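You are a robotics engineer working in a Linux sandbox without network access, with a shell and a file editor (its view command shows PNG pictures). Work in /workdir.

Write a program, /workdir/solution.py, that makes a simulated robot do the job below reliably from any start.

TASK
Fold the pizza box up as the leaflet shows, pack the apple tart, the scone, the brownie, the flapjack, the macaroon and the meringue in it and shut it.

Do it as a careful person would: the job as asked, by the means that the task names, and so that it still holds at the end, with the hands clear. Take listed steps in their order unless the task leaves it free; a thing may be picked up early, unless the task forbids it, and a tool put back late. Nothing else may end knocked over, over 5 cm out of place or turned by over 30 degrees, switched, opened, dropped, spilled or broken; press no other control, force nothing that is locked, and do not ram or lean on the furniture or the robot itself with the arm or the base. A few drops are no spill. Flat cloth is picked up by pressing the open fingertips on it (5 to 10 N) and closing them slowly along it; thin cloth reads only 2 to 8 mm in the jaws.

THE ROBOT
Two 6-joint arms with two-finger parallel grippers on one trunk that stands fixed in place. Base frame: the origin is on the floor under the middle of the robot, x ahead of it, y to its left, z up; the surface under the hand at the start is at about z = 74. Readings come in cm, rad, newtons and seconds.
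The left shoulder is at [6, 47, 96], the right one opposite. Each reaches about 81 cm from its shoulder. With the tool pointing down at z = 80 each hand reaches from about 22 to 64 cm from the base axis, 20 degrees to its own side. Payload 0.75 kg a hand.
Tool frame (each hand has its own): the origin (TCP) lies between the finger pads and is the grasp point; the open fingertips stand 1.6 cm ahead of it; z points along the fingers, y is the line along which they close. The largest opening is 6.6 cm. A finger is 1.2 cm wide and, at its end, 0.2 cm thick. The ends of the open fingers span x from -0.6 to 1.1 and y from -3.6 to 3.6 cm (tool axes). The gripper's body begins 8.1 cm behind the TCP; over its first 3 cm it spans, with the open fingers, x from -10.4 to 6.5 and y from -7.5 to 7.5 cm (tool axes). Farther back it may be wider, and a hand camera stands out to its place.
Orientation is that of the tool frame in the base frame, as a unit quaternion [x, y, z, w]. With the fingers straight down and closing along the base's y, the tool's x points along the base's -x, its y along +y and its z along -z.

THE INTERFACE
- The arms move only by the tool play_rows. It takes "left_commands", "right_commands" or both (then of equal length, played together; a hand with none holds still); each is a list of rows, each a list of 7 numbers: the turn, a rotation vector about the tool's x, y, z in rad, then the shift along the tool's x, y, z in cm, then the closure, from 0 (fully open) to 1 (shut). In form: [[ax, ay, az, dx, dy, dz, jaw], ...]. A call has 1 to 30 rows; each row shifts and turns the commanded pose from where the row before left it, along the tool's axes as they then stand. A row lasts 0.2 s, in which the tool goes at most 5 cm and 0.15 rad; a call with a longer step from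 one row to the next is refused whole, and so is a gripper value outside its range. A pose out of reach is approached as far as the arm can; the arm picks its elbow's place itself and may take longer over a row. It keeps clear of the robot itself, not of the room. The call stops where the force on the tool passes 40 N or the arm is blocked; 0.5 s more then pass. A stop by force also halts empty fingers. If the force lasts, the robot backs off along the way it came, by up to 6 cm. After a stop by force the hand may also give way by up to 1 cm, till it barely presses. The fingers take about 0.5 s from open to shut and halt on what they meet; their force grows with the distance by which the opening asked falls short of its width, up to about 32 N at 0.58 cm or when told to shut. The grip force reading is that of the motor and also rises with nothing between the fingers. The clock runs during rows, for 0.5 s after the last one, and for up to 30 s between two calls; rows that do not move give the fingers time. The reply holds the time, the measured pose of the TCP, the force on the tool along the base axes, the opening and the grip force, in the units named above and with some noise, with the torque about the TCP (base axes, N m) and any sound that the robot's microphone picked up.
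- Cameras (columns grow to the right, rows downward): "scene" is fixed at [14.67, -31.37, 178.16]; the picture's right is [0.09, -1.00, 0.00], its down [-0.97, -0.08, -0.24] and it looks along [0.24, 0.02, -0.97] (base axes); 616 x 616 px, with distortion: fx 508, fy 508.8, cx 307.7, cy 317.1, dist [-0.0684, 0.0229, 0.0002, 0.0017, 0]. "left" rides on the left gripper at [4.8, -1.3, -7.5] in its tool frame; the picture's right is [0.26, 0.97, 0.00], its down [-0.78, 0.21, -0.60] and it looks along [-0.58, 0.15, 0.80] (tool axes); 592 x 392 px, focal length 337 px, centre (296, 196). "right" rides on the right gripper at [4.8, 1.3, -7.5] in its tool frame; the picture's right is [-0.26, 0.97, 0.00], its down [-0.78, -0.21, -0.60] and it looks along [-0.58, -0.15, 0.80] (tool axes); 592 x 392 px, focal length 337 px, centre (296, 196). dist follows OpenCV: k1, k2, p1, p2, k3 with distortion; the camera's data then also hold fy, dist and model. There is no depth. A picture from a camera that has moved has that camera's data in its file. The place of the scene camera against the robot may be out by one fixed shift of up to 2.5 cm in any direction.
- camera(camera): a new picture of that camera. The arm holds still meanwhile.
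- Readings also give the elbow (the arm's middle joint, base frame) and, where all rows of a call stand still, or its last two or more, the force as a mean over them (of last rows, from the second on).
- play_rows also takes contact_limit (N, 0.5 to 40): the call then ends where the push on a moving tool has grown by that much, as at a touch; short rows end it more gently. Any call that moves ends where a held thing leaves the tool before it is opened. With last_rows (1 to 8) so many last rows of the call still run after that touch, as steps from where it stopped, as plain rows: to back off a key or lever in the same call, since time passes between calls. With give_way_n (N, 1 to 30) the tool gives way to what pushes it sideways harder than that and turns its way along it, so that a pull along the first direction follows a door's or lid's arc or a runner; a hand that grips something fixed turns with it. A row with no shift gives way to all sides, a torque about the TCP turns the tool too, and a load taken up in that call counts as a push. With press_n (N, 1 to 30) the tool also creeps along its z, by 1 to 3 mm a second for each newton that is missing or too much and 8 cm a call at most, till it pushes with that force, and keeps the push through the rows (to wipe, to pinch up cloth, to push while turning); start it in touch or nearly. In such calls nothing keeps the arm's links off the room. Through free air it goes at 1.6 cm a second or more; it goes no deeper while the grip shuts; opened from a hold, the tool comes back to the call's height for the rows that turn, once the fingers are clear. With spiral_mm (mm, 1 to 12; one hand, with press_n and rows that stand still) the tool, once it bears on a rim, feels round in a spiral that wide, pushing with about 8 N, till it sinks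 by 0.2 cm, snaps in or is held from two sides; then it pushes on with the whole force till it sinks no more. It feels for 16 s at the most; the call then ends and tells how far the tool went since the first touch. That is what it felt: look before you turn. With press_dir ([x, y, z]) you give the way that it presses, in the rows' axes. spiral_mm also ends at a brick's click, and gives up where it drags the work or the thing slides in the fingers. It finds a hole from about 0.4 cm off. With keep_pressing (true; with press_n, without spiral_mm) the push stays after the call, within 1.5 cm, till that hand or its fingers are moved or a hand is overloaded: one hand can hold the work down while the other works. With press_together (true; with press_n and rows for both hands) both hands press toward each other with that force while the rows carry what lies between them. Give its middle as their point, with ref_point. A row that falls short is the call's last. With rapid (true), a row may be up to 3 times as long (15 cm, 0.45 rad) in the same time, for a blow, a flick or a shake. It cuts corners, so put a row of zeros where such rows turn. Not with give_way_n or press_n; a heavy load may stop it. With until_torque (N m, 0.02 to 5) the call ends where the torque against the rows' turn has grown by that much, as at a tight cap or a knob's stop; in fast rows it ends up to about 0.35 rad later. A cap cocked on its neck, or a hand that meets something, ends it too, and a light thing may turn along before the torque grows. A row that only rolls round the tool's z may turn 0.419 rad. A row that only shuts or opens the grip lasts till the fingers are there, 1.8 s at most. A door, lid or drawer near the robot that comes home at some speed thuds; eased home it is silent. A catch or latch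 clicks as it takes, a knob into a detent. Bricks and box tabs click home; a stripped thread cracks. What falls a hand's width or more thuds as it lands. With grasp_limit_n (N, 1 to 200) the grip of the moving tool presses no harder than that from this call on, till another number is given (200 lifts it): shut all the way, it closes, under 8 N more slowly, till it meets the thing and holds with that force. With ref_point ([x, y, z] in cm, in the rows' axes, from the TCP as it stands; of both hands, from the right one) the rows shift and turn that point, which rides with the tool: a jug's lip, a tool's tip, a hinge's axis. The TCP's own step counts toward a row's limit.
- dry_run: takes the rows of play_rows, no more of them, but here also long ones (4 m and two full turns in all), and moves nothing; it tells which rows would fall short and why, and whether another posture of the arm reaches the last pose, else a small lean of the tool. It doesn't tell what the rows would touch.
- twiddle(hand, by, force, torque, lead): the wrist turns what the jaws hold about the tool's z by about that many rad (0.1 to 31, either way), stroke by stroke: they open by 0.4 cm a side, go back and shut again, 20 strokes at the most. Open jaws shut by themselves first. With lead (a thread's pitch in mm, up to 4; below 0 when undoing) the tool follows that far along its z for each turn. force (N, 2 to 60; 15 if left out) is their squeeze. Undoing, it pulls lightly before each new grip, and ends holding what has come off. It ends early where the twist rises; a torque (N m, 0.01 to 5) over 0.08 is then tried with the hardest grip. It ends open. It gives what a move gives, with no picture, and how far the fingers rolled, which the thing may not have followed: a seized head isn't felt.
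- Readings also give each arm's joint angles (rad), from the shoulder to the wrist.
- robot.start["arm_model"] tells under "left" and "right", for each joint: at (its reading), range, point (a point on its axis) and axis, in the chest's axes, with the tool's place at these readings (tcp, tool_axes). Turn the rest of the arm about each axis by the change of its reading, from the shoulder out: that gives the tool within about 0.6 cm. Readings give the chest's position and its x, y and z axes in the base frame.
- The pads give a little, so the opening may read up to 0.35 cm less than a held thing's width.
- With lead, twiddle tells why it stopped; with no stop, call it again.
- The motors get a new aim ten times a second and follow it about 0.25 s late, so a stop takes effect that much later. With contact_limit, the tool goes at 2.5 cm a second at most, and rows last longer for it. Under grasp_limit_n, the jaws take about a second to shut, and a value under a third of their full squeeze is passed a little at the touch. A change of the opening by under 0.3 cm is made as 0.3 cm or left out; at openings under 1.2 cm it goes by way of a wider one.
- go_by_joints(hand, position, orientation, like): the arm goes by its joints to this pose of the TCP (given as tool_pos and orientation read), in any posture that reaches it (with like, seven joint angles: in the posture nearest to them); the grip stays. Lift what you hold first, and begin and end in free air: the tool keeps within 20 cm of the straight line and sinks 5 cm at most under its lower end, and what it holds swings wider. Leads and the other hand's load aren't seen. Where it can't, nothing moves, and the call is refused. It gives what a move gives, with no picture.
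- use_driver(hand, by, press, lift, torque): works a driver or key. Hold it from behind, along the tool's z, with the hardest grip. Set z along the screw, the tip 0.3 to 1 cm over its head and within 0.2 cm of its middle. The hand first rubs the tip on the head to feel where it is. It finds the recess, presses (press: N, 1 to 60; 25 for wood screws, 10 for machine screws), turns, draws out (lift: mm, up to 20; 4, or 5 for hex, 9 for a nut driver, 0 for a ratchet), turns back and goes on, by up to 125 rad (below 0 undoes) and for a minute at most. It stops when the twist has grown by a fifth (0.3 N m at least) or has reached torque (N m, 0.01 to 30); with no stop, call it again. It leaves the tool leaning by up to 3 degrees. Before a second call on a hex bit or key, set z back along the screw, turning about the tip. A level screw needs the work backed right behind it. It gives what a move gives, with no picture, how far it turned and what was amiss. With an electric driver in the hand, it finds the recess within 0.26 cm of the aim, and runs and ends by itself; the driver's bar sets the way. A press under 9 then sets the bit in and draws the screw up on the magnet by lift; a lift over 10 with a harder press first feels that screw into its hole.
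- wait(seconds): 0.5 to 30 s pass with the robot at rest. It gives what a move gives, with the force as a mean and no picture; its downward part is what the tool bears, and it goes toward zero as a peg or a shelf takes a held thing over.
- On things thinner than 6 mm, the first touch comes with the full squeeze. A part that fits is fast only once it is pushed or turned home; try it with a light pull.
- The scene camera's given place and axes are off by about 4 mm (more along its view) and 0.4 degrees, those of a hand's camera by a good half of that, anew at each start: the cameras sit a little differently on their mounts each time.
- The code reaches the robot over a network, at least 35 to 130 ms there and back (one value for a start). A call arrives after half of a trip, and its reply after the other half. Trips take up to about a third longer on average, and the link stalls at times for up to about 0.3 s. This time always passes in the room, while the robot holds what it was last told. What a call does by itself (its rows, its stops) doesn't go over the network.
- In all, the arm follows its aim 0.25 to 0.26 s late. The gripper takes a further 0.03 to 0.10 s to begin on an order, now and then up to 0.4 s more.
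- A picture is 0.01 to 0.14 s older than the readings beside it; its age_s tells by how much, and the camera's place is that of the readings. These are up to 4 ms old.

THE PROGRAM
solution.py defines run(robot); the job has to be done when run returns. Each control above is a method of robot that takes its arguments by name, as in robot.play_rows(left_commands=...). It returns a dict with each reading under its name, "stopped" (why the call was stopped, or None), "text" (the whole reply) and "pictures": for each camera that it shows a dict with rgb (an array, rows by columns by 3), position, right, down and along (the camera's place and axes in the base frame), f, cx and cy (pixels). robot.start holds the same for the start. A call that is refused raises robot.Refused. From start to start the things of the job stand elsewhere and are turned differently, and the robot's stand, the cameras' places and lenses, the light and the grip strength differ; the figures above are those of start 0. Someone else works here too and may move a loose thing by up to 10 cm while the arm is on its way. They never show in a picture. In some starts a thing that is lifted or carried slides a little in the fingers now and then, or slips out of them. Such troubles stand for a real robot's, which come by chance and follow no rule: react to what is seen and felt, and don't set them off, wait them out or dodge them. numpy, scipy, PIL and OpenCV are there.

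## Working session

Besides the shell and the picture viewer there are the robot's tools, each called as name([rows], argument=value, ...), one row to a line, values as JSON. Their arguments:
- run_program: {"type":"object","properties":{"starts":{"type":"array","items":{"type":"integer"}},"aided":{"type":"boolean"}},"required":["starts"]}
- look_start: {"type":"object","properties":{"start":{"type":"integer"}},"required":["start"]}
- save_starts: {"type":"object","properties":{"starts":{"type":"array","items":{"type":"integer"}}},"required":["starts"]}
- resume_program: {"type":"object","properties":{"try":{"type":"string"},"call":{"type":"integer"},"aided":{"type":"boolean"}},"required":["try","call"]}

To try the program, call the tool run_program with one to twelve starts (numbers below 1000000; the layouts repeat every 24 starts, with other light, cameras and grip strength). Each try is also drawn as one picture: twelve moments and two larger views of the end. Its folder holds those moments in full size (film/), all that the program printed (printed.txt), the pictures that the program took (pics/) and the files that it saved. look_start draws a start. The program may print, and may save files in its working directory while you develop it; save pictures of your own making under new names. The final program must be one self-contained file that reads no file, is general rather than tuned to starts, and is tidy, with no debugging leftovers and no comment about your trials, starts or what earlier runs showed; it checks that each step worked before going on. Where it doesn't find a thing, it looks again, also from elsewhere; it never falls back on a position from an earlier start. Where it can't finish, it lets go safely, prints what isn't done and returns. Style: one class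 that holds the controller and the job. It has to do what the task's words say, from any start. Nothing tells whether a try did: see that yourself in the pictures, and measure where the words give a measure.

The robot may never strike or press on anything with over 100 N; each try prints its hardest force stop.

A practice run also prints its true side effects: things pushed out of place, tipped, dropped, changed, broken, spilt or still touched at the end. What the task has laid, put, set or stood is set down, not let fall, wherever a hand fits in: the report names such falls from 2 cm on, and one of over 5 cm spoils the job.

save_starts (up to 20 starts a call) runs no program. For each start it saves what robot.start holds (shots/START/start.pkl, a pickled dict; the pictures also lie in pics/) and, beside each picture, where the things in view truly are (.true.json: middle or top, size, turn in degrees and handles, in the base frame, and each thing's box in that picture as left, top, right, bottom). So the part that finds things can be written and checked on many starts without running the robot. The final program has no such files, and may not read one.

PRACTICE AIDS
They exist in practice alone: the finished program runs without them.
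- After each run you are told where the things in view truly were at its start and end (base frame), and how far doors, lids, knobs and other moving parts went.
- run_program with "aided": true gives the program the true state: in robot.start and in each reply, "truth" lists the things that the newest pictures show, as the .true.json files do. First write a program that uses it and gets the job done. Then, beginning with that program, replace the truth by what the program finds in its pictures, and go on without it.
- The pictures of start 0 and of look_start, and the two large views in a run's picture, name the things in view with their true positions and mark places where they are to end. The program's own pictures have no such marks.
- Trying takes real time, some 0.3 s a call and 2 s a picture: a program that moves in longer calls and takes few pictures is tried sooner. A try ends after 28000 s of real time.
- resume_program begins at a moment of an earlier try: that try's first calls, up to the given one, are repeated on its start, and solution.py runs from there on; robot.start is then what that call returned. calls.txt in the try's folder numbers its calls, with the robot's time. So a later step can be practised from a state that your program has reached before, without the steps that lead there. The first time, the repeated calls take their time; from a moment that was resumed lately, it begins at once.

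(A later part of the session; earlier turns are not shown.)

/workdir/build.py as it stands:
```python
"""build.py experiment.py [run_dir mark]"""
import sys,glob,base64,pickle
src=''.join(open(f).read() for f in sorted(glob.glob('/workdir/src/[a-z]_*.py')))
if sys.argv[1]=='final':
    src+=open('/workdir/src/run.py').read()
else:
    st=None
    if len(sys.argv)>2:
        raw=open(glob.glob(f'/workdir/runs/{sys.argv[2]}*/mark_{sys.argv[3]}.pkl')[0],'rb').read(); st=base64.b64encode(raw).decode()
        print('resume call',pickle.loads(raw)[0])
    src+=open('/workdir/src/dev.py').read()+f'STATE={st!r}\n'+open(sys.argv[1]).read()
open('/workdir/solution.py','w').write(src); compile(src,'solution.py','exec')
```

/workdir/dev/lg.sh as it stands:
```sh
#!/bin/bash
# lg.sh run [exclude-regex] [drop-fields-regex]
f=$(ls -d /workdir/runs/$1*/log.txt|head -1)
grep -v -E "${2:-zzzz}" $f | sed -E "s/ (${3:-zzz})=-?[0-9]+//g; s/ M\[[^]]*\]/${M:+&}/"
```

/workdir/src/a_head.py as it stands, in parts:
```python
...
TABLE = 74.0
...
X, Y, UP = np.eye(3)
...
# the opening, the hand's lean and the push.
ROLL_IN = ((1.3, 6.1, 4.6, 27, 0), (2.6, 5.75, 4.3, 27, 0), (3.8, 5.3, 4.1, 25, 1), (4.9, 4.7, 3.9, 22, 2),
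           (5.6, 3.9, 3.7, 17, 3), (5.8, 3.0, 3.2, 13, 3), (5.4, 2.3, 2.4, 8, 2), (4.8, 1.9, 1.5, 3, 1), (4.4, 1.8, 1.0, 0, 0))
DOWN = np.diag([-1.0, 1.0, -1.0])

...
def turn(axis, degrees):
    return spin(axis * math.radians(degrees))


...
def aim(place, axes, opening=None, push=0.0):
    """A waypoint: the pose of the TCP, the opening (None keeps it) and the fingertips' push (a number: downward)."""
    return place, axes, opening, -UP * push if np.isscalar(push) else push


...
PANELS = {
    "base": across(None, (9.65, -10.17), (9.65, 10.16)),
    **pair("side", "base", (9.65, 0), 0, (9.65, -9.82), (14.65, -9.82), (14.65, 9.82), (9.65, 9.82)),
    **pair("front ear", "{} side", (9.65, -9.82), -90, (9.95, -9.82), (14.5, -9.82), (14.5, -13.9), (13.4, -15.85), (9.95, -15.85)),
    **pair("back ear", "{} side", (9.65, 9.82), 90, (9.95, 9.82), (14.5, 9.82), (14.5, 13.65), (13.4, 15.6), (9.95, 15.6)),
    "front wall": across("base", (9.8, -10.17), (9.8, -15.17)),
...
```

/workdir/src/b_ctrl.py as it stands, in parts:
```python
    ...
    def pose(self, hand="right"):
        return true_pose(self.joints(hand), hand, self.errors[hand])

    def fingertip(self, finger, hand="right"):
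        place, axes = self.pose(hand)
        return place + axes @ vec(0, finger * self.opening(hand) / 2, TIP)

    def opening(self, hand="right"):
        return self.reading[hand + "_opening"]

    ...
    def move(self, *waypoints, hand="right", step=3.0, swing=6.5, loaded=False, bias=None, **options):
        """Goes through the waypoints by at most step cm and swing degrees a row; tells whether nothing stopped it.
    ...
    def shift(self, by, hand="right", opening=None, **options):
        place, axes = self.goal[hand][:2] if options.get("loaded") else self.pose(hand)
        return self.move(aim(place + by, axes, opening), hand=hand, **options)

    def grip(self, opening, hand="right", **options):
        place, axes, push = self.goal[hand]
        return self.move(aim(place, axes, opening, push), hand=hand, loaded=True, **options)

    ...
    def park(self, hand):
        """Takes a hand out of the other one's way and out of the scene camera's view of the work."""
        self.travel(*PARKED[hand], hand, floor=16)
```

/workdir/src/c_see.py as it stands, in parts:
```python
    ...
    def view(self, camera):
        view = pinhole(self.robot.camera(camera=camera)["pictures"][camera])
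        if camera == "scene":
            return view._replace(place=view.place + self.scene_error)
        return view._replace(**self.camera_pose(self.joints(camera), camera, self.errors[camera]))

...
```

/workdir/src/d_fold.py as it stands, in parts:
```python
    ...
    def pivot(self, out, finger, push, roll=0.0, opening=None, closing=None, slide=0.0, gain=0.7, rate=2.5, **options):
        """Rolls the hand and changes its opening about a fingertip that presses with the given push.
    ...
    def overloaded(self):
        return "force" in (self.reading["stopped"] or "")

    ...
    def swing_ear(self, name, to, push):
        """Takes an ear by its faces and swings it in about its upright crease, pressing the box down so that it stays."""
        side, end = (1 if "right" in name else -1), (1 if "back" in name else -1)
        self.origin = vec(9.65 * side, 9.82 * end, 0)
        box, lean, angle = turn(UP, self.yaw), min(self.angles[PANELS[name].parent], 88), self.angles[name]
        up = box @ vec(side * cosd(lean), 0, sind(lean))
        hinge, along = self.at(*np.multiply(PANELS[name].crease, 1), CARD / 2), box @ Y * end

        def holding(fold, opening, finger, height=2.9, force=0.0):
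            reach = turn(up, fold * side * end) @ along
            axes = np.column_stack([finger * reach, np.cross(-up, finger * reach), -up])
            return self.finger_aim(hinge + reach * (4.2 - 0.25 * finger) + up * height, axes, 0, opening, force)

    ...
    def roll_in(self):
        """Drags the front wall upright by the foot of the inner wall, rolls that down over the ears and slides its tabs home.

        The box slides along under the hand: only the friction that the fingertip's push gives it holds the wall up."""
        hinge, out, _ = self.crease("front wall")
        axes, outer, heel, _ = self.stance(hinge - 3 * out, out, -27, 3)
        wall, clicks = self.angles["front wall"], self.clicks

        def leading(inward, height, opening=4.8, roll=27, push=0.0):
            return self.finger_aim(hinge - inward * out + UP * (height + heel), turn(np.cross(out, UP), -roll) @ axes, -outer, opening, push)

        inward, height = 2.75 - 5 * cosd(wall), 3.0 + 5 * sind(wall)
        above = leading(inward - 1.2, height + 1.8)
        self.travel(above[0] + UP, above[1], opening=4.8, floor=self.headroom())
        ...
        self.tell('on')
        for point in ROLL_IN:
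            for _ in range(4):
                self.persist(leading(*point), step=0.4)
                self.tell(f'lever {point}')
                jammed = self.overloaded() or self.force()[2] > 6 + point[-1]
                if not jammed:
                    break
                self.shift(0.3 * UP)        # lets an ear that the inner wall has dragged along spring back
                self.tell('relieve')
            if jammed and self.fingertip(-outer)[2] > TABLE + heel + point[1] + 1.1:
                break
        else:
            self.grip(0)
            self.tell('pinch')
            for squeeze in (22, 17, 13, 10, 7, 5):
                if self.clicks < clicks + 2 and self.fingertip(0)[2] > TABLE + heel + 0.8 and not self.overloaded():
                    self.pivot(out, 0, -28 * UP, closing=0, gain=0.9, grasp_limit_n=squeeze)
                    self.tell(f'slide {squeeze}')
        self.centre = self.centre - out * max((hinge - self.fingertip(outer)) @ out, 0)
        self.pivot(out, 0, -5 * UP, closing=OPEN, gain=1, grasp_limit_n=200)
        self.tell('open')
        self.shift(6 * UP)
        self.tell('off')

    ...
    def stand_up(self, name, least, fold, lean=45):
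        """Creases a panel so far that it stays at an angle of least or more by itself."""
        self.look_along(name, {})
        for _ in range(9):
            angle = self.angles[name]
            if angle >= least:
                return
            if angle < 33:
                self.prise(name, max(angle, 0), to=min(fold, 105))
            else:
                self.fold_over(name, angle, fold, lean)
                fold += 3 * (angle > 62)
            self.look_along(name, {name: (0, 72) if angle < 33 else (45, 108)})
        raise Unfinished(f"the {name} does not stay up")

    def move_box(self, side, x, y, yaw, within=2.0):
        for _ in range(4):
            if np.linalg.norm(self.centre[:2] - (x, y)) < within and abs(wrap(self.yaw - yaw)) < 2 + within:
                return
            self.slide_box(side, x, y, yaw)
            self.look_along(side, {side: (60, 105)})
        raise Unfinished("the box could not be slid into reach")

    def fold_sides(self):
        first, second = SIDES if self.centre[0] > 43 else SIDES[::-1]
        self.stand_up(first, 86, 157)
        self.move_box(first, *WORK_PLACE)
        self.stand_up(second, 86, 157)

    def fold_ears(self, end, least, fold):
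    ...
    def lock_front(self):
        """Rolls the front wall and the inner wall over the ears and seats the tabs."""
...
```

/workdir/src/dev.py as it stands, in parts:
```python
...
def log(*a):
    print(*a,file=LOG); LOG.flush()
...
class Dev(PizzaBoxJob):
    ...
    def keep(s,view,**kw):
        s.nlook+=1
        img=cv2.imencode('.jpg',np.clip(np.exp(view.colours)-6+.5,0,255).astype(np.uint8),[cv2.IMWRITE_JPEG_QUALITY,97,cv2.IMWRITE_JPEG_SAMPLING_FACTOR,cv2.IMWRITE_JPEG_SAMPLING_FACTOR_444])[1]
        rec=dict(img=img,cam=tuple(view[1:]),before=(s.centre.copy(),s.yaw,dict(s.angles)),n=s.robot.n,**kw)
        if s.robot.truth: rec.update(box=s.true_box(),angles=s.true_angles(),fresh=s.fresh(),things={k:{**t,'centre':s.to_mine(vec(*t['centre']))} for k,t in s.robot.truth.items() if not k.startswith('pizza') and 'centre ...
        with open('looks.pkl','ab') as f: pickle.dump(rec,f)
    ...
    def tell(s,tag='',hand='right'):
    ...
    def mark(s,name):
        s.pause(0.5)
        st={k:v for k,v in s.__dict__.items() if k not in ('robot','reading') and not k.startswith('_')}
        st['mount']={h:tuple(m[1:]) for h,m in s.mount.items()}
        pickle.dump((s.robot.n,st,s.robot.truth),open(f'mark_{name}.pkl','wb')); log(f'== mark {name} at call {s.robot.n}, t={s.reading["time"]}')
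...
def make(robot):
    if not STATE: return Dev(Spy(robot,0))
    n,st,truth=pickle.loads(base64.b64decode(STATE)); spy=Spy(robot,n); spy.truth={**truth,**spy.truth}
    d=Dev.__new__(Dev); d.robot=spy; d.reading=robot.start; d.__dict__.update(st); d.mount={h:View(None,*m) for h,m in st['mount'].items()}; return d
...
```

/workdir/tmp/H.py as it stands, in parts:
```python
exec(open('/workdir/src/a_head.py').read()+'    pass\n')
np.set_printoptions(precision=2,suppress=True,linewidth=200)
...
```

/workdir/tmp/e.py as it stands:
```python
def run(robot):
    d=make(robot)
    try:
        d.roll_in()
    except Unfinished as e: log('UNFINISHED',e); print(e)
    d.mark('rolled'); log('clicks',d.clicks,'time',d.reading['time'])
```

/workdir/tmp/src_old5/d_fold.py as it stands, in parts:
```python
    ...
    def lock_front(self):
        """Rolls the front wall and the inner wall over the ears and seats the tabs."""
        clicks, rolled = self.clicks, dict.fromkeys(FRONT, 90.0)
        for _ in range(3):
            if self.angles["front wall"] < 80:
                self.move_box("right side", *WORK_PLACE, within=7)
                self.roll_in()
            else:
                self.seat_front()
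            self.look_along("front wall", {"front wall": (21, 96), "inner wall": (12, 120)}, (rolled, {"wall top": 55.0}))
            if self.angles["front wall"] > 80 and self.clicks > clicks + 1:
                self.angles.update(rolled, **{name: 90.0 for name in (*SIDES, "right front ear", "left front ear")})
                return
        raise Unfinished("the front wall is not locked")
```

```bash
cd /workdir; dev/lg.sh 087_start2 zzz "Rbe|Lbe" | cut -c1-200
```

```text
-- roll_in t=778
511 on: op 4.80/0 F[0 0 2] [0.1 -0.9 6.6][0.1 -5.2 4.4] box 40.4,-48.2,179.1 Rs=87 Fw=46 Ls=84 Wt=52 Rfe=85 Iw=49 Lfe=85
512 lever (1.3, 6.1, 4.6, 27, 0): op 4.49/0 F[3 3 -1] [0.2 0.9 6.1][0.2 -3.1 4. ] box 40.4,-48.3,179.1 Rs=87 Fw=59 Ls=84 Wt=58 Rfe=86 Iw=53 Lfe=89
513 lever (2.6, 5.75, 4.3, 27, 0): op 4.20/0 F[4 3 0] [0.1 2.1 5.7][0.1 -1.6 3.9] box 40.4,-48.3,179.1 Rs=87 Fw=70 Ls=86 Wt=57 Rfe=87 Iw=53 Lfe=104
514 lever (3.8, 5.3, 4.1, 25, 1): op 4.25/2 F[3 3 1] [0.1 2.8 5.4][0. -1. 3.6] box 40.4,-48.9,179.4 Rs=87 Fw=75 Ls=89 Wt=58 Rfe=88 Iw=54 Lfe=111
515 lever (4.9, 4.7, 3.9, 22, 2): op 4.03/3 F[2 6 7] [0.1 2.9 5.1][0.1 -0.8 3.7] box 40.4,-49.3,179.1 Rs=87 Fw=79 Ls=92 Wt=57 Rfe=88 Iw=56 Lfe=115
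516 lever (5.6, 3.9, 3.7, 17, 3): op 3.91/6 F[-7 6 23] [0.1 3.1 5.1][0.1 -0.7 4. ] box 40.4,-49.3,179.1 Rs=87 Fw=81 Ls=92 Wt=51 Rfe=89 Iw=63 Lfe=116
517 relieve: op 3.91/6 F[-4 7 15] [0.1 3.1 5.1][0.1 -0.7 4. ] box 40.4,-49.3,179.1 Rs=87 Fw=81 Ls=92 Wt=51 Rfe=89 Iw=63 Lfe=116
  [518] STOP row 5: the force on the tool passed its limit at 43 N (the readings ar
518 lever (5.6, 3.9, 3.7, 17, 3): op 3.91/6 F[-2 0 8] [0.1 3.2 5. ][0.1 -0.6 3.9] box 40.5,-49.3,179.2 Rs=87 Fw=83 Ls=92 Wt=46 Rfe=89 Iw=67 Lfe=116
519 relieve: op 3.74/2 F[1 1 -2] [0. 2.3 5.5][0. -1.3 4.4] box 40.5,-50.1,179.2 Rs=87 Fw=74 Ls=87 Wt=54 Rfe=88 Iw=60 Lfe=88
520 lever (5.6, 3.9, 3.7, 17, 3): op 3.77/2 F[0 2 5] [0.1 3. 4.2][0.1 -0.6 3.1] box 40.5,-50.5,179.2 Rs=90 Fw=81 Ls=90 Wt=60 Rfe=89 Iw=67 Lfe=89
  [521] STOP row 3: the held thing left the tool; the commanded pose is now the mea
522 lever (5.8, 3.0, 3.2, 13, 3): op 3.14/2 F[0 0 0] [0.1 2.7 3.2][0. -0.3 2.5] box 40.4,-51.2,179.4 Rs=90 Fw=86 Ls=90 Wt=68 Rfe=89 Iw=74 Lfe=89
523 lever (5.4, 2.3, 2.4, 8, 2): op 2.33/2 F[2 1 -1] [0. 2.1 2.7][0. -0.2 2.4] box 40.4,-51.5,179.1 Rs=90 Fw=88 Ls=89 Wt=74 Rfe=90 Iw=81 Lfe=90
  [524] STOP row 1: the held thing left the tool; the commanded pose is now the mea
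525 lever (4.8, 1.9, 1.5, 3, 1): op 1.56/3 F[-2 -2 5] [-0. 1.4 2.4][-0. -0.2 2.3] box 40.5,-51.7,178.9 Rs=90 Fw=89 Ls=89 Wt=77 Rfe=90 Iw=92 Lfe=90
526 lever (4.4, 1.8, 1.0, 0, 0): op 1.46/20 F[1 0 6] [-0. 1.3 2.3][-0. -0.1 2.3] box 40.5,-51.7,178.9 Rs=90 Fw=89 Ls=89 Wt=76 Rfe=90 Iw=93 Lfe=90
527 pinch: op 1.46/19 F[0 -1 5] [-0. 1.3 2.3][-0. -0.1 2.3] box 40.5,-51.7,178.9 Rs=90 Fw=89 Ls=89 Wt=76 Rfe=90 Iw=94 Lfe=90
528 slide 22: op 1.39/17 F[5 1 17] [-0. 1.3 2.3][-0. -0.1 2.3] box 40.5,-51.7,178.9 Rs=90 Fw=89 Ls=89 Wt=74 Rfe=90 Iw=97 Lfe=90
529 slide 17: op 1.37/16 F[1 0 22] [-0. 1.2 2.3][-0. -0.1 2.3] box 40.5,-51.7,178.9 Rs=90 Fw=89 Ls=89 Wt=74 Rfe=90 Iw=98 Lfe=90
530 slide 13: op 1.39/14 F[3 0 20] [-0. 1.3 2.1][-0. -0.1 2.1] box 40.5,-51.7,178.9 Rs=90 Fw=89 Ls=89 Wt=74 Rfe=90 Iw=98 Lfe=90
531 slide 10: op 1.49/10 F[5 1 14] [0.3 1.4 1.5][0.2 -0.1 1.5] box 40.4,-51.7,178.9 Rs=90 Fw=89 Ls=89 Wt=73 Rfe=90 Iw=98 Lfe=90
532 slide 7: op 1.56/6 F[5 1 9] [0.6 1.4 1. ][0.6 -0.1 1. ] box 40.4,-51.7,179.1 Rs=90 Fw=89 Ls=89 Wt=73 Rfe=90 Iw=99 Lfe=90
533 slide 5: op 1.58/5 F[4 1 14] [0.8 1.4 0.6][0.8 -0.1 0.6] box 40.3,-51.7,179.1 Rs=90 Fw=89 Ls=89 Wt=73 Rfe=90 Iw=99 Lfe=90
534 open: op 6.58/0 F[-3 2 6] [0.7 3.5 0.6][0.7 -3.1 0.6] box 40.3,-51.7,179.1 Rs=90 Fw=86 Ls=89 Wt=66 Rfe=89 Iw=75 Lfe=89
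535 off: op 6.60/0 F[1 0 -2] [0.6 3.7 6.5][0.6 -2.9 6.5] box 40.4,-51.8,178.9 Rs=90 Fw=51 Ls=86 Wt=50 Rfe=87 Iw=58 Lfe=85
== mark rolled at call 536, t=816.5
clicks 0 time 816.5
```

```bash
cd /workdir; python3 - <<'E'
s=open('src/a_head.py').read()
a=s.index("ROLL_IN = ("); b=s.index("DOWN = np.diag")
s=s[:a]+'''ROLL_IN = ((1.3, 6.1, 4.6, 27, 0), (2.6, 5.75, 4.3, 27, 0), (3.8, 5.3, 4.1, 25, 1), (4.8, 4.7, 3.9, 22, 2),
           (5.2, 4.2, 3.8, 19, 2), (5.5, 3.7, 3.6, 16, 2), (5.7, 2.9, 3.3, 12, 2), (5.6, 2.1, 2.9, 6, 2),
           (4.9, 2.0, 2.2, -2, 0), (4.3, 2.0, 1.8, -8, 0))
'''+s[b:]
open('src/a_head.py','w').write(s)
s=open('src/d_fold.py').read()
s=s.replace("out, -27, 3)","out, -27, 8)")
s=s.replace("self.shift(0.3 * UP)        # lets an ear that the inner wall has dragged along spring back","self.move(aim(self.pose()[0] + 0.35 * UP, self.pose()[1]), loaded=True)     # a dragged ear springs back")
a=s.index("            self.grip(0)\n            self.tell('pinch')"); b=s.index("        self.centre = self.centre - out * max((hinge - self.fingertip(outer))")
s=s[:a]+'''            for _ in range(3):
                self.grip(0, grasp_limit_n=25)
                self.tell('pinch')
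                self.pivot(out, 0, -2 * UP, roll=-8, closing=0)         # lifts the tabs where they drag on the base
                self.tell('rocked')
                if self.opening() < 1.05:
                    break
                self.pivot(out, 0, -2 * UP, roll=8, closing=0, grasp_limit_n=4)
            for squeeze in (19, 15, 12, 9, 6):
                if self.clicks < clicks + 2 and self.fingertip(0)[2] > TABLE + heel + 0.8 and not self.overloaded():
                    self.pivot(out, 0, -31 * UP, closing=0, gain=0.9, grasp_limit_n=squeeze)
                    self.tell(f'slide {squeeze}')
'''+s[b:]
open('src/d_fold.py','w').write(s)
E
python3 build.py tmp/e.py 083_start2 creased
```

```text
resume call 508
```

resume_program(try="083_start2", call=508, aided=true)

```text
start 2: the program ran to its end; ended at 813 s after 26 calls; force stops 0; side effects: none; picture: runs/088_start2/film.png
truly, at the start (base frame, cm): pizza box middle [44.9, -35.6, 74.1], turned -172.0 degrees; apple tart middle [40.2, 7.0, 74.9], turned -128.0 degrees; pizza box inside top [45.0, -35.8, 74.3], turned -172.0 degrees; scone middle [36.0, -5.4, 75.2], turned -38.0 degrees; brownie middle [48.9, 3.2, 75.0], turned -70.0 degrees; flapjack middle [48.5, -2.8, 74.9], turned -5.0 degrees; macaroon middle [58.7, 5.1, 75.2], turned -115.0 degrees; meringue middle [60.7, -10.4, 75.2], turned -72.0 degrees; pizza box right side middle [32.9, -37.4, 74.1], turned to 0.0 degrees (shut 90.0, open 0.0); pizza box front wall middle [43.1, -23.1, 74.1], turned to -0.0 degrees (shut 90.0, open 0.0); pizza box left side middle [57.0, -33.8, 74.1], turned to 0.0 degrees (shut 90.0, open 0.0); pizza box back wall middle [46.8, -48.1, 74.1], turned to -0.0 degrees (shut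 90.0, open 0.0); pizza box wall top middle [42.7, -20.2, 74.1], turned to -0.0 degrees (shut 90.0, open 0.0); pizza box right front ear middle [31.1, -24.7, 74.1], turned to -0.0 degrees (shut 90.0, open 0.0); pizza box inner wall middle [42.3, -17.5, 74.1], turned to 0.0 degrees (shut 90.0, open 0.0); pizza box right back ear middle [34.8, -49.9, 74.1], turned to 0.0 degrees (shut 90.0, open 0.0)
truly, at the end (base frame, cm): pizza box middle [40.4, -51.0, 74.2], turned 180.0 degrees; apple tart middle [40.2, 7.0, 74.9], turned -128.0 degrees; pizza box inside top [40.4, -51.2, 74.3], turned 180.0 degrees; scone middle [36.0, -5.4, 75.2], turned -38.0 degrees; brownie middle [48.9, 3.2, 75.0], turned -70.0 degrees; flapjack middle [48.5, -2.8, 74.9], turned -5.0 degrees; macaroon middle [58.7, 5.1, 75.2], turned -115.0 degrees; meringue middle [60.7, -10.4, 75.2], turned -72.0 degrees; pizza box wall top middle [40.4, -41.2, 79.2], turned to 76.8 degrees (shut 90.0, open 0.0); pizza box inner wall middle [40.4, -41.6, 76.8], turned to 102.1 degrees (shut 90.0, open 0.0); pizza box front wall middle [40.4, -40.9, 76.7], turned to 89.6 degrees (shut 90.0, open 0.0); pizza box right side middle [30.7, -51.0, 76.7], turned to 89.5 degrees (shut 90.0, open 0.0); pizza box left side middle [50.1, -51.1, 76.7], turned to 88.7 degrees (shut 90.0, open 0.0); pizza box back wall middle [40.3, -63.7, 74.2], turned to -0.0 degrees (shut 90.0, open 0.0); pizza box right back ear middle [28.7, -62.8, 76.6], turned to -43.0 degrees (shut 90.0, open 0.0); pizza box left back ear middle [50.5, -63.7, 76.6], turned to -9.9 degrees (shut 90.0, open 0.0)
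truly, parts that move: pizza box right side turns from 90 (shut) to 0 (open) degrees: 0 at the start, 0 to 89.5 on the way, 89.5 at the end; pizza box front wall turns from 90 (shut) to 0 (open) degrees: -0 at the start, -0 to 90.5 on the way, 89.6 at the end; pizza box left side turns from 90 (shut) to 0 (open) degrees: 0 at the start, 0 to 92.3 on the way, 88.7 at the end; pizza box back wall turns from 90 (shut) to 0 (open) degrees: -0 at the start, -0 to 0.3 on the way, -0 at the end; pizza box wall top turns from 90 (shut) to 0 (open) degrees: -0 at the start, -0 to 78.4 on the way, 76.8 at the end; pizza box right front ear turns from 90 (shut) to 0 (open) degrees: -0 at the start, -0 to 90.3 on the way, 89.6 at the end; pizza box inner wall turns from 90 (shut) to 0 (open) degrees: 0 at the start, 0 to 111.3 on the way, 102.1 at the end; pizza box right back ear turns from 90 (shut) to 0 (open) degrees: 0 at the start, -43 to 0 on the way, -43 at the end
```

```bash
cd /workdir; dev/lg.sh 088_start2 zzz "Rbe|Lbe" | cut -c1-200 | tail -n +5
```

```text
514 lever (3.8, 5.3, 4.1, 25, 1): op 4.25/2 F[3 3 1] [0.1 2.9 5.4][0.1 -1. 3.6] box 40.4,-48.8,179.1 Rs=87 Fw=76 Ls=89 Wt=57 Rfe=88 Iw=54 Lfe=111
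515 lever (4.8, 4.7, 3.9, 22, 2): op 4.03/3 F[1 6 7] [0.1 3. 5.1][0. -0.8 3.6] box 40.4,-49.2,179.2 Rs=87 Fw=80 Ls=92 Wt=57 Rfe=88 Iw=56 Lfe=115
516 lever (5.2, 4.2, 3.8, 19, 2): op 3.94/7 F[-3 6 15] [0.1 3.1 5.1][0. -0.7 3.8] box 40.4,-49.2,179.2 Rs=87 Fw=81 Ls=92 Wt=52 Rfe=89 Iw=61 Lfe=116
517 relieve: op 3.74/1 F[2 1 -3] [0.1 2.5 5.3][0.1 -1. 4.1] box 40.3,-49.5,179.1 Rs=87 Fw=77 Ls=88 Wt=54 Rfe=88 Iw=60 Lfe=93
518 lever (5.2, 4.2, 3.8, 19, 2): op 3.77/1 F[0 0 5] [0.2 3. 4.2][0.2 -0.6 2.9] box 40.3,-50.1,178.9 Rs=89 Fw=82 Ls=89 Wt=63 Rfe=89 Iw=64 Lfe=89
519 lever (5.5, 3.7, 3.6, 16, 2): op 3.60/1 F[2 1 0] [0.1 3. 3.6][0.1 -0.4 2.6] box 40.3,-50.7,179.2 Rs=90 Fw=84 Ls=89 Wt=64 Rfe=89 Iw=69 Lfe=89
  [520] STOP row 2: the held thing left the tool; the commanded pose is now the mea
521 lever (5.7, 2.9, 3.3, 12, 2): op 3.19/2 F[1 1 0] [0.1 2.8 3. ][0.1 -0.3 2.3] box 40.3,-50.9,179.1 Rs=90 Fw=86 Ls=89 Wt=68 Rfe=89 Iw=75 Lfe=89
522 lever (5.6, 2.1, 2.9, 6, 2): op 2.83/1 F[1 1 0] [-0. 2.5 2.4][-0. -0.3 2.2] box 40.3,-51.1,179.2 Rs=90 Fw=87 Ls=89 Wt=73 Rfe=89 Iw=78 Lfe=89
523 lever (4.9, 2.0, 2.2, -2, 0): op 2.11/3 F[1 1 -2] [-0. 1.8 2.4][-0. -0.3 2.5] box 40.4,-51.3,178.6 Rs=90 Fw=88 Ls=89 Wt=78 Rfe=90 Iw=83 Lfe=90
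524 lever (4.3, 2.0, 1.8, -8, 0): op 1.78/10 F[4 -2 -1] [-0.1 1.5 2.5][-0.1 -0.3 2.7] box 40.5,-51.1,178.8 Rs=90 Fw=90 Ls=89 Wt=78 Rfe=90 Iw=89 Lfe=90
525 pinch: op 1.27/27 F[3 0 0] [-0.1 1.1 2.6][-0.1 -0.2 2.7] box 40.5,-51.2,178.6 Rs=90 Fw=90 Ls=88 Wt=69 Rfe=90 Iw=106 Lfe=90
526 rocked: op 0.84/24 F[-1 0 0] [-0.1 0.8 2.7][-0.1 -0.1 2.7] box 40.4,-51.3,178.8 z74.3 t0 Rs=90 Fw=90 Ls=88 Wt=69 Rfe=90 Iw=111 Lfe=90
527 slide 19: op 0.84/25 F[6 1 15] [-0. 0.7 2.5][-0. -0.1 2.6] box 40.3,-51.4,179.2 Rs=90 Fw=90 Ls=88 Wt=69 Rfe=90 Iw=111 Lfe=90
528 slide 15: op 0.84/24 F[2 0 23] [-0.1 0.7 2.5][-0.1 -0.1 2.5] box 40.3,-51.4,179.2 Rs=90 Fw=90 Ls=88 Wt=70 Rfe=90 Iw=110 Lfe=90
529 slide 12: op 0.84/25 F[2 0 25] [-0.1 0.8 2.5][-0.1 -0.1 2.5] box 40.3,-51.4,179.2 Rs=90 Fw=90 Ls=88 Wt=72 Rfe=90 Iw=108 Lfe=90
530 slide 9: op 0.84/25 F[2 0 27] [-0.1 0.8 2.5][-0.1 -0.1 2.5] box 40.3,-51.4,179.2 Rs=90 Fw=90 Ls=89 Wt=75 Rfe=90 Iw=105 Lfe=90
531 slide 6: op 0.84/24 F[2 0 28] [-0.1 0.8 2.4][-0.1 -0.1 2.4] box 40.3,-51.4,179.4 Rs=90 Fw=90 Ls=89 Wt=77 Rfe=90 Iw=103 Lfe=90
532 open: op 6.55/0 F[0 0 -2] [0.5 3.7 1.3][0.4 -2.8 1.2] box 40.3,-51.4,179.4 Rs=90 Fw=90 Ls=89 Wt=77 Rfe=90 Iw=102 Lfe=90
533 off: op 6.55/0 F[1 0 -3] [0.3 3.7 7.2][0.2 -2.9 7.2] box 40.3,-51.4,179.4 Rs=90 Fw=90 Ls=89 Wt=77 Rfe=90 Iw=102 Lfe=90
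== mark rolled at call 534, t=813.1
clicks 0 time 813.1
```

```bash
cd /workdir; python3 - <<'E'
s=open('src/d_fold.py').read()
s=s.replace("for squeeze in (19, 15, 12, 9, 6):","for squeeze in (17, 13, 10, 8, 6):")
s=s.replace("box, lean, angle = turn(UP, self.yaw), min(self.angles[PANELS[name].parent], 88), self.angles[name]","box, lean, angle = turn(UP, self.yaw), min(self.angles[PANELS[name].parent], 90), self.angles[name]")
s=s.replace("self.stand_up(first, 86, 157)","self.stand_up(first, 90, 160)").replace("self.stand_up(second, 86, 157)","self.stand_up(second, 90, 160)")
s=s.replace('''        for _ in range(9):
            angle = self.angles[name]
            if angle >= least:
                return
''','''        for _ in range(9):
            angle = self.angles[name]
            if angle >= least:
                return
''').replace("                fold += 3 * (angle > 62)\n","                fold, least = (fold + 3, least - 2) if angle > 0.8 * least else (fold, least)\n")
open('src/d_fold.py','w').write(s)
E
cat > tmp/e.py <<'E'
def run(robot):
    d=make(robot)
    try:
        d.lock_front(); d.mark('front')
        d.move_box('right side',42,-42,180)
        d.fold_ears('back',85,156); d.mark('backears')
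        for n in ('right wing','left wing'): d.stand_up(n,90,160)
        d.stand_up('flap',62,124,35); d.mark('flap')
    except Unfinished as e: log('UNFINISHED',e); print(e)
    d.park('right'); d.keep(d.view('scene'),kind='scene'); log('time',d.reading['time'])
E
python3 build.py tmp/e.py 083_start2 creased
```

```text
resume call 508
```

resume_program(try="083_start2", call=508, aided=true)

```text
start 2: the program ran to its end; ended at 1404 s after 372 calls; force stops 1, the hardest at 42 N; side effects: none; picture: runs/089_start2/film.png
truly, at the start (base frame, cm): pizza box middle [44.9, -35.6, 74.1], turned -172.0 degrees; apple tart middle [40.2, 7.0, 74.9], turned -128.0 degrees; pizza box inside top [45.0, -35.8, 74.3], turned -172.0 degrees; scone middle [36.0, -5.4, 75.2], turned -38.0 degrees; brownie middle [48.9, 3.2, 75.0], turned -70.0 degrees; flapjack middle [48.5, -2.8, 74.9], turned -5.0 degrees; macaroon middle [58.7, 5.1, 75.2], turned -115.0 degrees; meringue middle [60.7, -10.4, 75.2], turned -72.0 degrees; pizza box right side middle [32.9, -37.4, 74.1], turned to 0.0 degrees (shut 90.0, open 0.0); pizza box front wall middle [43.1, -23.1, 74.1], turned to -0.0 degrees (shut 90.0, open 0.0); pizza box left side middle [57.0, -33.8, 74.1], turned to 0.0 degrees (shut 90.0, open 0.0); pizza box back wall middle [46.8, -48.1, 74.1], turned to -0.0 degrees (shut 90.0, open 0.0); pizza box wall top middle [42.7, -20.2, 74.1], turned to -0.0 degrees (shut 90.0, open 0.0); pizza box right front ear middle [31.1, -24.7, 74.1], turned to -0.0 degrees (shut 90.0, open 0.0); pizza box inner wall middle [42.3, -17.5, 74.1], turned to 0.0 degrees (shut 90.0, open 0.0); pizza box right back ear middle [34.8, -49.9, 74.1], turned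 to 0.0 degrees (shut 90.0, open 0.0)
truly, at the end (base frame, cm): pizza box middle [31.7, -35.7, 74.2], turned -133.0 degrees; apple tart middle [40.2, 7.0, 74.9], turned -128.0 degrees; pizza box inside top [31.8, -35.8, 74.3], turned -133.0 degrees; scone middle [36.0, -5.4, 75.2], turned -38.0 degrees; brownie middle [48.9, 3.2, 75.0], turned -70.0 degrees; flapjack middle [48.5, -2.8, 74.9], turned -5.0 degrees; macaroon middle [58.7, 5.1, 75.2], turned -115.0 degrees; meringue middle [60.7, -10.4, 75.2], turned -72.0 degrees; pizza box right lid wing middle [43.8, -59.6, 76.1], turned to 95.9 degrees (shut 90.0, open 0.0); pizza box right back ear middle [34.3, -47.6, 76.6], turned to 84.8 degrees (shut 90.0, open 0.0); pizza box right side middle [25.1, -42.7, 76.7], turned to 90.7 degrees (shut 90.0, open 0.0)
truly, parts that move: pizza box right side turns from 90 (shut) to 0 (open) degrees: 0 at the start, 0 to 90.8 on the way, 90.7 at the end; pizza box front wall turns from 90 (shut) to 0 (open) degrees: -0 at the start, -0 to 90.5 on the way, 89.4 at the end; pizza box left side turns from 90 (shut) to 0 (open) degrees: 0 at the start, 0 to 92.3 on the way, 90.6 at the end; pizza box back wall turns from 90 (shut) to 0 (open) degrees: -0 at the start, -1.2 to 0.7 on the way, -0 at the end; pizza box wall top turns from 90 (shut) to 0 (open) degrees: -0 at the start, -0 to 89.1 on the way, 89 at the end; pizza box right front ear turns from 90 (shut) to 0 (open) degrees: -0 at the start, -0 to 90.4 on the way, 89.6 at the end; pizza box inner wall turns from 90 (shut) to 0 (open) degrees: 0 at the start, 0 to 110.8 on the way, 90.2 at the end; pizza box right back ear turns from 90 (shut) to 0 (open) degrees: 0 at the start, -43 to 154.2 on the way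, 84.8 at the end
```

```bash
cd /workdir; dev/lg.sh 089_start2 "level|rolled|lever|ear [0-9]" "Rfe|Lfe" | cut -c1-170 | sed -E 's/ Fw=90//; s/ box [0-9.,-]+//' | tail -n +5
```

```text
525 rocked: op 0.84/24 F[-1 0 -1] [0.1 0.8 2.3][0.1 -0.1 2.3] Rs=90 Ls=88 Wt=69 Iw=111
526 slide 17: op 0.84/24 F[5 1 17] [0.1 0.7 2.1][0.1 -0.1 2.1] Rs=90 Ls=88 Wt=70 Iw=110
527 slide 13: op 0.84/24 F[1 -1 25] [0.1 0.7 2.1][0.1 -0.1 2.1] Rs=90 Ls=88 Wt=73 Iw=108
528 slide 10: op 0.84/24 F[3 1 26] [0.1 0.7 2.1][0.1 -0.1 2.1] Rs=90 Ls=88 Wt=74 Iw=106
529 slide 8: op 0.84/24 F[2 0 27] [0.1 0.7 2. ][0.1 -0.1 2. ] Rs=90 Ls=89 Wt=76 Iw=104
530 slide 6: op 0.91/6 F[3 1 12] [0.6 0.8 0.8][0.6 -0.1 0.8] Rs=90 Ls=89 Wt=78 Iw=102
531 open: op 6.60/0 F[-2 0 0] [0.9 3.7 0.6][0.8 -2.9 0.6] Rs=90 Ls=89 Wt=78 Iw=101
532 off: op 6.60/0 F[1 0 -2] [0.9 3.7 6.6][0.8 -2.9 6.6] Rs=90 Ls=89 Wt=78 Iw=101
-- find_box t=811
538 LOOK27 q 0.70 err [ 0.08 -0.15] -0.2 Fw=88/90 Iw=98/101
   CHEAT inner wall 98 -> 89
-- seat_front t=820
  [541] !! heard: click, click
542 press 10: op 6.53/0 F[-3 0 16] [-3.2 0.3 5.7][3.4 0.2 5.7] Rs=90 Ls=89 Wt=81 Iw=98 Rbe=-43
543 press 18: op 6.58/0 F[0 0 16] [-3.2 0.3 5.7][3.4 0.2 5.7] Rs=90 Ls=89 Wt=81 Iw=98 Rbe=-43
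544 press 26: op 6.60/0 F[5 0 20] [-3.2 0.4 5.6][3.4 0.3 5.6] Rs=90 Ls=89 Wt=84 Iw=95 Rbe=-43
545 press 31: op 6.60/0 F[5 0 22] [-3.2 0.4 5.6][3.4 0.3 5.6] Rs=90 Ls=89 Wt=86 Iw=93 Rbe=-43
546 press 31: op 6.60/0 F[3 0 26] [-3.2 0.4 5.6][3.4 0.4 5.5] Rs=90 Ls=89 Wt=89 Iw=90 Rbe=-43
548 off: op 6.60/0 F[1 1 -2] [-3.2 0.4 9.4][3.4 0.3 9.4] Rs=90 Fw=89 Ls=89 Wt=89 Iw=90 Rbe=-43
551 LOOK28 q 0.70 err [ 0.05 -0.18] -0.2 Fw=87/89 Iw=98/90
   CHEAT inner wall 98 -> 89
== mark front at call 552, t=873.5
-- slide_box right side 42 -42 180 t=874
554 astride: op 2.45/0 F[1 0 2] [-1.2 4.1 2.8][1.2 4.1 2.8] Rs=90 Fw=89 Ls=89 Wt=89 Iw=90 Rbe=-43
555 gripped: op 0.19/33 F[0 0 3] [-0. 4.1 2.7][0.2 4.1 2.7] Rs=90 Fw=89 Ls=89 Wt=89 Iw=90 Rbe=-43
556 carried: op 0.19/33 F[-3 0 1] [0. 4.2 2.8][0.2 4.2 2.8] Rs=90 Fw=89 Ls=89 Wt=89 Iw=90 Rbe=-43
560 LOOK29 q 0.85 err [ 0.03 -0.76] -0.2 Rs=88/90
   CHEAT pose
563 LOOK30 q 0.84 err [0.   0.12] -0.5 Rbe=-39/-43 Rs=87/90
565 astride: op 3.00/0 F[0 -1 2] [4.2 2.4 2.9][1.9 4.3 3. ] Rs=90 Ls=89 Wt=89 Iw=90 Rbe=-43 Lbe=-10
566 gripped: op 0.19/33 F[1 0 3] [3. 3.4 2.9][2.9 3.5 2.9] Rs=90 Ls=89 Wt=89 Iw=90 Rbe=-39 Lbe=-10
573 off: op 2.47/0 F[0 0 -3] [-2.5 3.6 6.9][-4. 1.6 6.9] Rs=90 Ls=89 Rbe=63 Lbe=-10
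576 LOOK31 q 0.04 err [-2.37  0.18] -40.2 Rbe=98/63 Rs=78/90
   CHEAT right side 78 -> 90
   CHEAT pose
578 astride: op 2.98/0 F[0 0 1] [-3.3 3.3 3.1][-4.6 0.6 3.1] Rs=90 Ls=89 Rbe=63 Lbe=-10
579 gripped: op 0.19/33 F[0 1 3] [-3.9 2. 3. ][-4. 1.8 3. ] Rs=90 Ls=89 Rbe=64 Lbe=-10
586 off: op 2.47/0 F[0 1 -3] [-4.3 1.6 6.7][-4.5 -0.9 6.7] Rs=91 Ls=89 Wt=89 Rbe=85 Lbe=-10
590 LOOK32 q 0.29 err [-0.43  0.75] -5.2 Rbe=80/85 Rs=81/91
   CHEAT right side 81 -> 91
   CHEAT pose
594 LOOK33 q 0.65 err [-0.05  0.1 ] -0.1 Lbe=-12/-10 Ls=92/89
596 astride: op 2.98/0 F[0 1 1] [-2.3 3.3 3. ][0.6 4. 3. ] Rs=91 Ls=89 Rbe=85 Lbe=-10
597 gripped: op 0.19/33 F[1 0 2] [-0.9 3.6 3. ][-0.7 3.7 3. ] Rs=91 Ls=89 Rbe=85 Lbe=-12
604 off: op 2.47/0 F[1 0 -3] [3.9 1.4 6.4][3.9 -1.1 6.4] Rs=91 Ls=91 Wt=89 Rbe=85 Lbe=85
607 LOOK34 q 0.63 err [-0.21 -0.03] 0.2 Lbe=86/85 Ls=91/91
== mark backears at call 608, t=1009.0
611 LOOK35 q 0.76 err [-0.13 -0.06] -0.0 
-- prise right wing 0.0 t=1016
622 pinch b -0.44: op 5.04/16 F[-3 -5 23] [4. -0. 0.3][-1. -0. 0.5] Rs=91 Rbe=85 Lbe=85
  [634] STOP row 5: the held thing left the tool; the commanded pose is now the mea
637 off: op 6.60/0 F[1 0 -2] [6.3 -0.2 4.8][-0.3 -0.1 4.1] Rs=91 Rbe=85 Rw=19 Lbe=85
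640 LOOK36 q 0.74 err [-0.09 -0.12] -0.2 Rw=18/19
-- prise right wing 18.0 t=1053
650 pinch b -0.59: op 4.78/9 F[-3 -2 19] [3.7 -0.1 0.3][-1.1 -0.1 0.5] Rs=91 Rbe=85 Rw=19 Lbe=85
662 off: op 6.58/0 F[1 -1 -2] [6.8 -0.7 5.1][0.3 -0.8 4.4] Rs=91 Rbe=85 Rw=36 Lbe=85
665 LOOK37 q 0.72 err [-0.12  0.  ] -0.3 Rw=33/36
-- fold_over right wing 33.0 160 45 t=1086
669 down inset 2.4 to 130 lean 45: op 6.55/0 F[-1 -2 20] [4.3 -0.1 0.5][-2.2 -0.1 0.5] Rs=91 Rbe=85 Rw=36 Lbe=85
  [673] STOP stopped: the force on the tool passed its limit at 42 N (the readings 
673 folded: op 2.76/6 F[-8 1 37] [1.7 -0.3 3.3][-0.2 -0.2 1.3] Rs=91 Rbe=85 Rw=84 Lbe=85
676 off: op 6.60/0 F[1 0 -2] [7.3 -0.1 8.3][0.7 0.4 7.8] Rs=91 Rbe=85 Rw=47 Lbe=85
679 LOOK38 q 0.75 err [-0.1  -0.12] -0.1 Rw=45/47
-- fold_over right wing 45.0 160 45 t=1109
683 down inset 2.9 to 130 lean 45: op 6.55/0 F[0 -2 18] [3.8 0.1 0.5][-2.8 0. 0.6] Rs=91 Rbe=85 Rw=47 Lbe=85
687 folded: op 2.35/0 F[-1 -2 21] [-1. 0. 2.3][-2.7 0. 0.6] Rs=91 Rbe=85 Rw=127 Lbe=85
690 off: op 6.60/0 F[0 0 -4] [4. -0.3 5.2][-2.6 -0.3 5.1] Rs=91 Rbe=85 Rw=70 Lbe=85
693 LOOK39 q 0.75 err [-0.09 -0.09] -0.2 Rw=68/70
-- fold_over right wing 68.4 160 45 t=1130
697 down inset 4.3 to 160 lean 45: op 6.55/0 F[-3 -1 19] [2.5 -0.1 0.5][-4.1 -0.1 0.5] Rs=91 Rbe=85 Rw=70 Lbe=85
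701 fold 160 held 152: op 1.44/0 F[-4 -1 23] [-3.3 -0. 1.6][-4.3 -0. 0.6] Rs=91 Rbe=85 Rw=160 Lbe=85
702 fold 160 held 161: op 0.84/0 F[0 -1 21] [-3.7 -0.1 1.2][-4.3 -0.1 0.6] Rs=91 Rbe=85 Rw=169 Lbe=85
703 folded: op 0.86/0 F[-1 -1 21] [-3.7 -0.1 1.2][-4.3 -0.1 0.6] Rs=91 Rbe=85 Rw=169 Lbe=85
706 off: op 6.48/0 F[0 -1 -2] [2.4 -0.4 5.2][-4.1 -0.5 5.1] Rs=91 Rbe=85 Rw=96 Lbe=85
709 LOOK40 q 0.63 err [ 0.26 -0.26] 0.5 Rw=95/96
712 LOOK41 q 0.85 err [ 0.07 -0.05] -0.2 
-- prise left wing 0.0 t=1161
725 pinch b -0.51: op 5.33/16 F[5 6 30] [1.2 -0.1 0.6][-4.1 -0. 0.4] Ls=91 Rbe=85 Rw=96 Lbe=85
740 off: op 6.60/0 F[2 0 -2] [1.5 -0.4 3.1][-5.1 -0.4 3.5] Ls=91 Rbe=85 Rw=96 Lbe=85 Lw=17
743 LOOK42 q 0.85 err [ 0.05 -0.01] -0.1 Lw=20/17
-- prise left wing 20.0 t=1200
753 pinch b -0.48: op 4.82/8 F[5 3 21] [1. -0.1 0.5][-3.9 -0.1 0.3] Ls=91 Rbe=85 Rw=96 Lbe=85 Lw=17
765 off: op 6.60/0 F[0 0 -2] [0.4 -0.8 4.4][-6.1 -0.9 4.8] Ls=91 Rbe=85 Rw=96 Lbe=84 Lw=33
768 LOOK43 q 0.84 err [0.06 0.06] 0.1 Lw=34/33
-- fold_over left wing 34.5 160 45 t=1238
774 down inset 2.4 to 130 lean 45: op 6.60/0 F[-1 2 18] [2.5 -0.1 0.5][-4.1 -0.1 0.5] Ls=91 Rbe=85 Rw=96 Lbe=84 Lw=33
778 folded: op 1.97/0 F[2 2 18] [2.1 -0. 0.6][0.7 -0. 2. ] Ls=91 Rbe=85 Rw=96 Lbe=84 Lw=122
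781 off: op 6.55/0 F[0 0 -2] [2.7 -0.3 5. ][-3.9 -0.3 4.8] Ls=91 Rbe=85 Rw=96 Lbe=84 Lw=67
784 LOOK44 q 0.79 err [ 0.02 -0.01] 0.0 Lw=70/67
-- fold_over left wing 70.1 160 45 t=1261
788 down inset 4.4 to 160 lean 45: op 6.55/0 F[0 2 21] [4.4 -0. 0.5][-2.1 -0. 0.5] Ls=91 Rbe=85 Rw=96 Lbe=84 Lw=67
792 fold 160 held 154: op 1.54/0 F[3 0 20] [4.4 0.1 0.5][3.4 0.1 1.6] Ls=91 Rbe=85 Rw=96 Lbe=84 Lw=160
793 fold 160 held 161: op 1.01/0 F[3 3 20] [4.4 0.1 0.6][3.7 0.1 1.3] Ls=91 Rbe=85 Rw=96 Lbe=84 Lw=167
794 folded: op 1.01/0 F[2 2 21] [4.4 0.1 0.6][3.7 0.1 1.3] Ls=91 Rbe=85 Rw=96 Lbe=84 Lw=167
797 off: op 6.58/0 F[0 0 -3] [4.9 -0.1 5.1][-1.7 -0.1 4.9] Ls=91 Rbe=85 Rw=96 Lbe=84 Lw=95
800 LOOK45 q 0.83 err [ 0.11 -0.21] -0.2 Lw=93/95
803 LOOK46 q 0.62 err [0.09 0.1 ] -0.1 
-- prise flap 0.0 t=1294
816 pinch b -0.26: op 5.06/16 F[4 -5 30] [-0.1 4. 0.2][-0.1 -1. 0.5] Ls=91 Rbe=85 Rw=96 Lbe=84 Lw=95
833 off: op 6.60/0 F[2 0 -2] [-0.1 5.7 3.3][-0.1 -0.9 3. ] Rs=91 Rbe=85 Rw=96 Fl=24 Lbe=84 Lw=95
836 LOOK47 q 0.54 err [-0.01  0.23] -0.3 Fl=15/24
   CHEAT flap 15 -> 24
   CHEAT pose
-- prise flap 23.8 t=1337
847 pinch b -0.15: op 4.73/6 F[-1 -1 20] [0.3 3.9 0.2][0.2 -0.8 0.5] Rs=91 Rbe=85 Rw=96 Fl=24 Lbe=84 Lw=95
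859 off: op 6.60/0 F[1 0 -3] [-0.1 5.8 4.9][-0.1 -0.8 4.5] Rs=91 Rbe=85 Rw=96 Fl=38 Lbe=84 Lw=95
862 LOOK48 q 0.64 err [-0.03  0.32] -0.0 Fl=30/38
   CHEAT flap 30 -> 38
-- fold_over flap 38.0 124 35 t=1374
867 down inset 2.6 to 124 lean 35: op 6.55/0 F[2 -2 19] [-0.1 3.8 0.5][-0.1 -2.8 0.5] Ls=91 Rbe=85 Rw=96 Fl=38 Lbe=84 Lw=95
871 folded: op 2.21/0 F[-2 0 22] [0. -1.1 1.8][0. -3. 0.6] Ls=91 Rbe=85 Rw=96 Fl=124 Lbe=84 Lw=95
874 off: op 6.60/0 F[1 1 -3] [0.2 2.9 4.7][0.2 -3.7 4.9] Rs=91 Rbe=85 Rw=96 Fl=68 Lbe=84 Lw=95
877 LOOK49 q 0.73 err [-0.16  0.23] -0.3 Fl=66/68
== mark flap at call 878, t=1398.6
time 1404.1
```

```bash
cd /workdir; dev/lg.sh 089_start2 zzz "Rfe|Lfe|Fw|Wt|Iw" | awk '/mark front/,/mark backears/' | grep -E "ear|off|gripped" | cut -c1-150; for r in runs/079_start* runs/080_start* runs/083_start*; do echo $r $(stat -c %y $r/solution.py $r/log.txt $r/mark_cal.pkl $r/film.png 2>/dev/null| cut -c12-19) $(tail -1 $r/calls.txt | cut -c1-40); done; tail -3 runs/089_start2/calls.txt | cut -c1-200
```

```text
555 gripped: op 0.19/33 F[0 0 3] [-0. 4.1 2.7][0.2 4.1 2.7] box 39.9,-51.4,179.1 Rs=90 Ls=89 Rbe=-43
-- swing_ear right back ear 156 8 t=896
566 gripped: op 0.19/33 F[1 0 3] [3. 3.4 2.9][2.9 3.5 2.9] box 42.4,-42.0,179.7 Rs=90 Ls=89 Rbe=-39 Lbe=-10
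567 ear 12: op 0.19/33 F[-2 1 1] [-0.4 4.5 3. ][-0.6 4.4 3. ] box 41.8,-41.4,183.6 z74.5 t2 Rs=90 Ls=89 Rbe=8 Lbe=-10
568 ear 63: op 0.19/33 F[-2 1 0] [-3.5 2.6 3.2][-3.6 2.5 3.2] box 41.0,-40.9,187.7 z74.5 t2 Rs=90 Ls=89 Rbe=54 Lbe=-10
569 ear 114: op 0.19/33 F[2 0 -3] [-4.4 -0.9 3. ][-4.3 -1.1 3. ] box 39.9,-40.3,191.7 z74.3 t1 Rs=90 Ls=89 Rbe=101 Lbe=-10
570 ear 156: op 0.19/32 F[2 0 -2] [-2.7 -3.7 3. ][-2.5 -3.8 2.9] box 39.8,-40.3,192.2 Rs=90 Ls=89 Rbe=144 Lbe=-10
573 off: op 2.47/0 F[0 0 -3] [-2.5 3.6 6.9][-4. 1.6 6.9] box 33.9,-38.1,220.4 Rs=90 Ls=89 Rbe=63 Lbe=-10
   CHEAT right back ear 98 -> 63
-- swing_ear right back ear 159 11 t=927
579 gripped: op 0.19/33 F[0 1 3] [-3.9 2. 3. ][-4. 1.8 3. ] box 33.9,-38.1,220.4 Rs=90 Ls=89 Rbe=64 Lbe=-10
580 ear 88: op 0.19/33 F[3 0 -1] [-4.4 0.2 3. ][-4.4 -0. 3. ] box 33.7,-38.1,220.7 Rs=90 Ls=89 Rbe=88 Lbe=-10
581 ear 113: op 0.19/33 F[4 0 2] [-4.1 -1.8 3. ][-4. -2. 3.] box 33.6,-38.1,220.8 Rs=90 Ls=89 Rbe=114 Lbe=-10
582 ear 138: op 0.19/33 F[2 0 2] [-3. -3.3 2.9][-2.9 -3.5 2.9] box 33.6,-38.1,220.8 Rs=91 Ls=89 Rbe=138 Lbe=-10
583 ear 159: op 0.19/33 F[2 1 3] [-2. -4.1 3. ][-1.8 -4.2 3. ] box 32.6,-38.1,224.5 z74.2 t1 Rs=91 Ls=89 Rbe=154 Lbe=-10
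586 off: op 2.47/0 F[0 1 -3] [-4.3 1.6 6.7][-4.5 -0.9 6.7] box 31.7,-38.2,230.0 Rs=91 Ls=89 Rbe=85 Lbe=-10
-- swing_ear left back ear 156 8 t=972
597 gripped: op 0.19/33 F[1 0 2] [-0.9 3.6 3. ][-0.7 3.7 3. ] box 31.7,-38.2,230.0 Rs=91 Ls=89 Rbe=85 Lbe=-12
598 ear 32: op 0.19/33 F[2 0 2] [1.8 3.3 3. ][2. 3.2 3. ] box 31.7,-38.2,230.0 z74.3 t1 Rs=91 Ls=90 Rbe=85 Lbe=31
599 ear 76: op 0.19/33 F[5 1 0] [3.6 1.2 3. ][3.6 1.1 3. ] box 31.7,-37.1,225.3 Rs=91 Ls=90 Rbe=85 Lbe=71
600 ear 119: op 0.19/33 F[5 1 4] [3.5 -1.6 3. ][3.5 -1.8 3. ] box 31.6,-37.1,225.3 Rs=91 Ls=91 Rbe=85 Lbe=115
601 ear 156: op 0.19/33 F[-5 -2 12] [2. -3.4 3. ][1.9 -3.5 3. ] box 31.6,-37.1,225.3 Rs=91 Ls=91 Rbe=85 Lbe=151
604 off: op 2.47/0 F[1 0 -3] [3.9 1.4 6.4][3.9 -1.1 6.4] box 31.7,-37.0,225.7 Rs=91 Ls=91 Rbe=85 Lbe=85
== mark backears at call 608, t=1009.0
runs/079_start12 19:51:25 20:35:26 19:55:39 00:00:00 793 1267.5 s camera
runs/079_start14 19:51:22 20:34:32 19:52:58 00:00:00 761 1235.8 s camera
runs/079_start21 19:51:23 20:31:28 19:52:37 00:00:00 710 1130.7 s camera
runs/079_start5 19:51:26 20:45:18 19:52:58 00:00:00 895 1457.4 s camera
runs/080_start16 20:57:55 21:22:28 21:00:35 00:00:00 520 801.8 s camera
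runs/080_start2 20:57:55 21:25:20 21:00:44 00:00:00 591 953.3 s camera
runs/080_start5 20:57:54 21:24:59 21:01:06 00:00:00 566 867.5 s camera
runs/083_start16 23:16:27 23:54:19 23:17:44 00:00:00 589 937.0 s camera
runs/083_start2 23:16:27 23:55:00 23:18:03 00:00:00 596 945.0 s camera
878 1398.6 s wait
879 1404.1 s play_rows
880 1404.2 s camera
```

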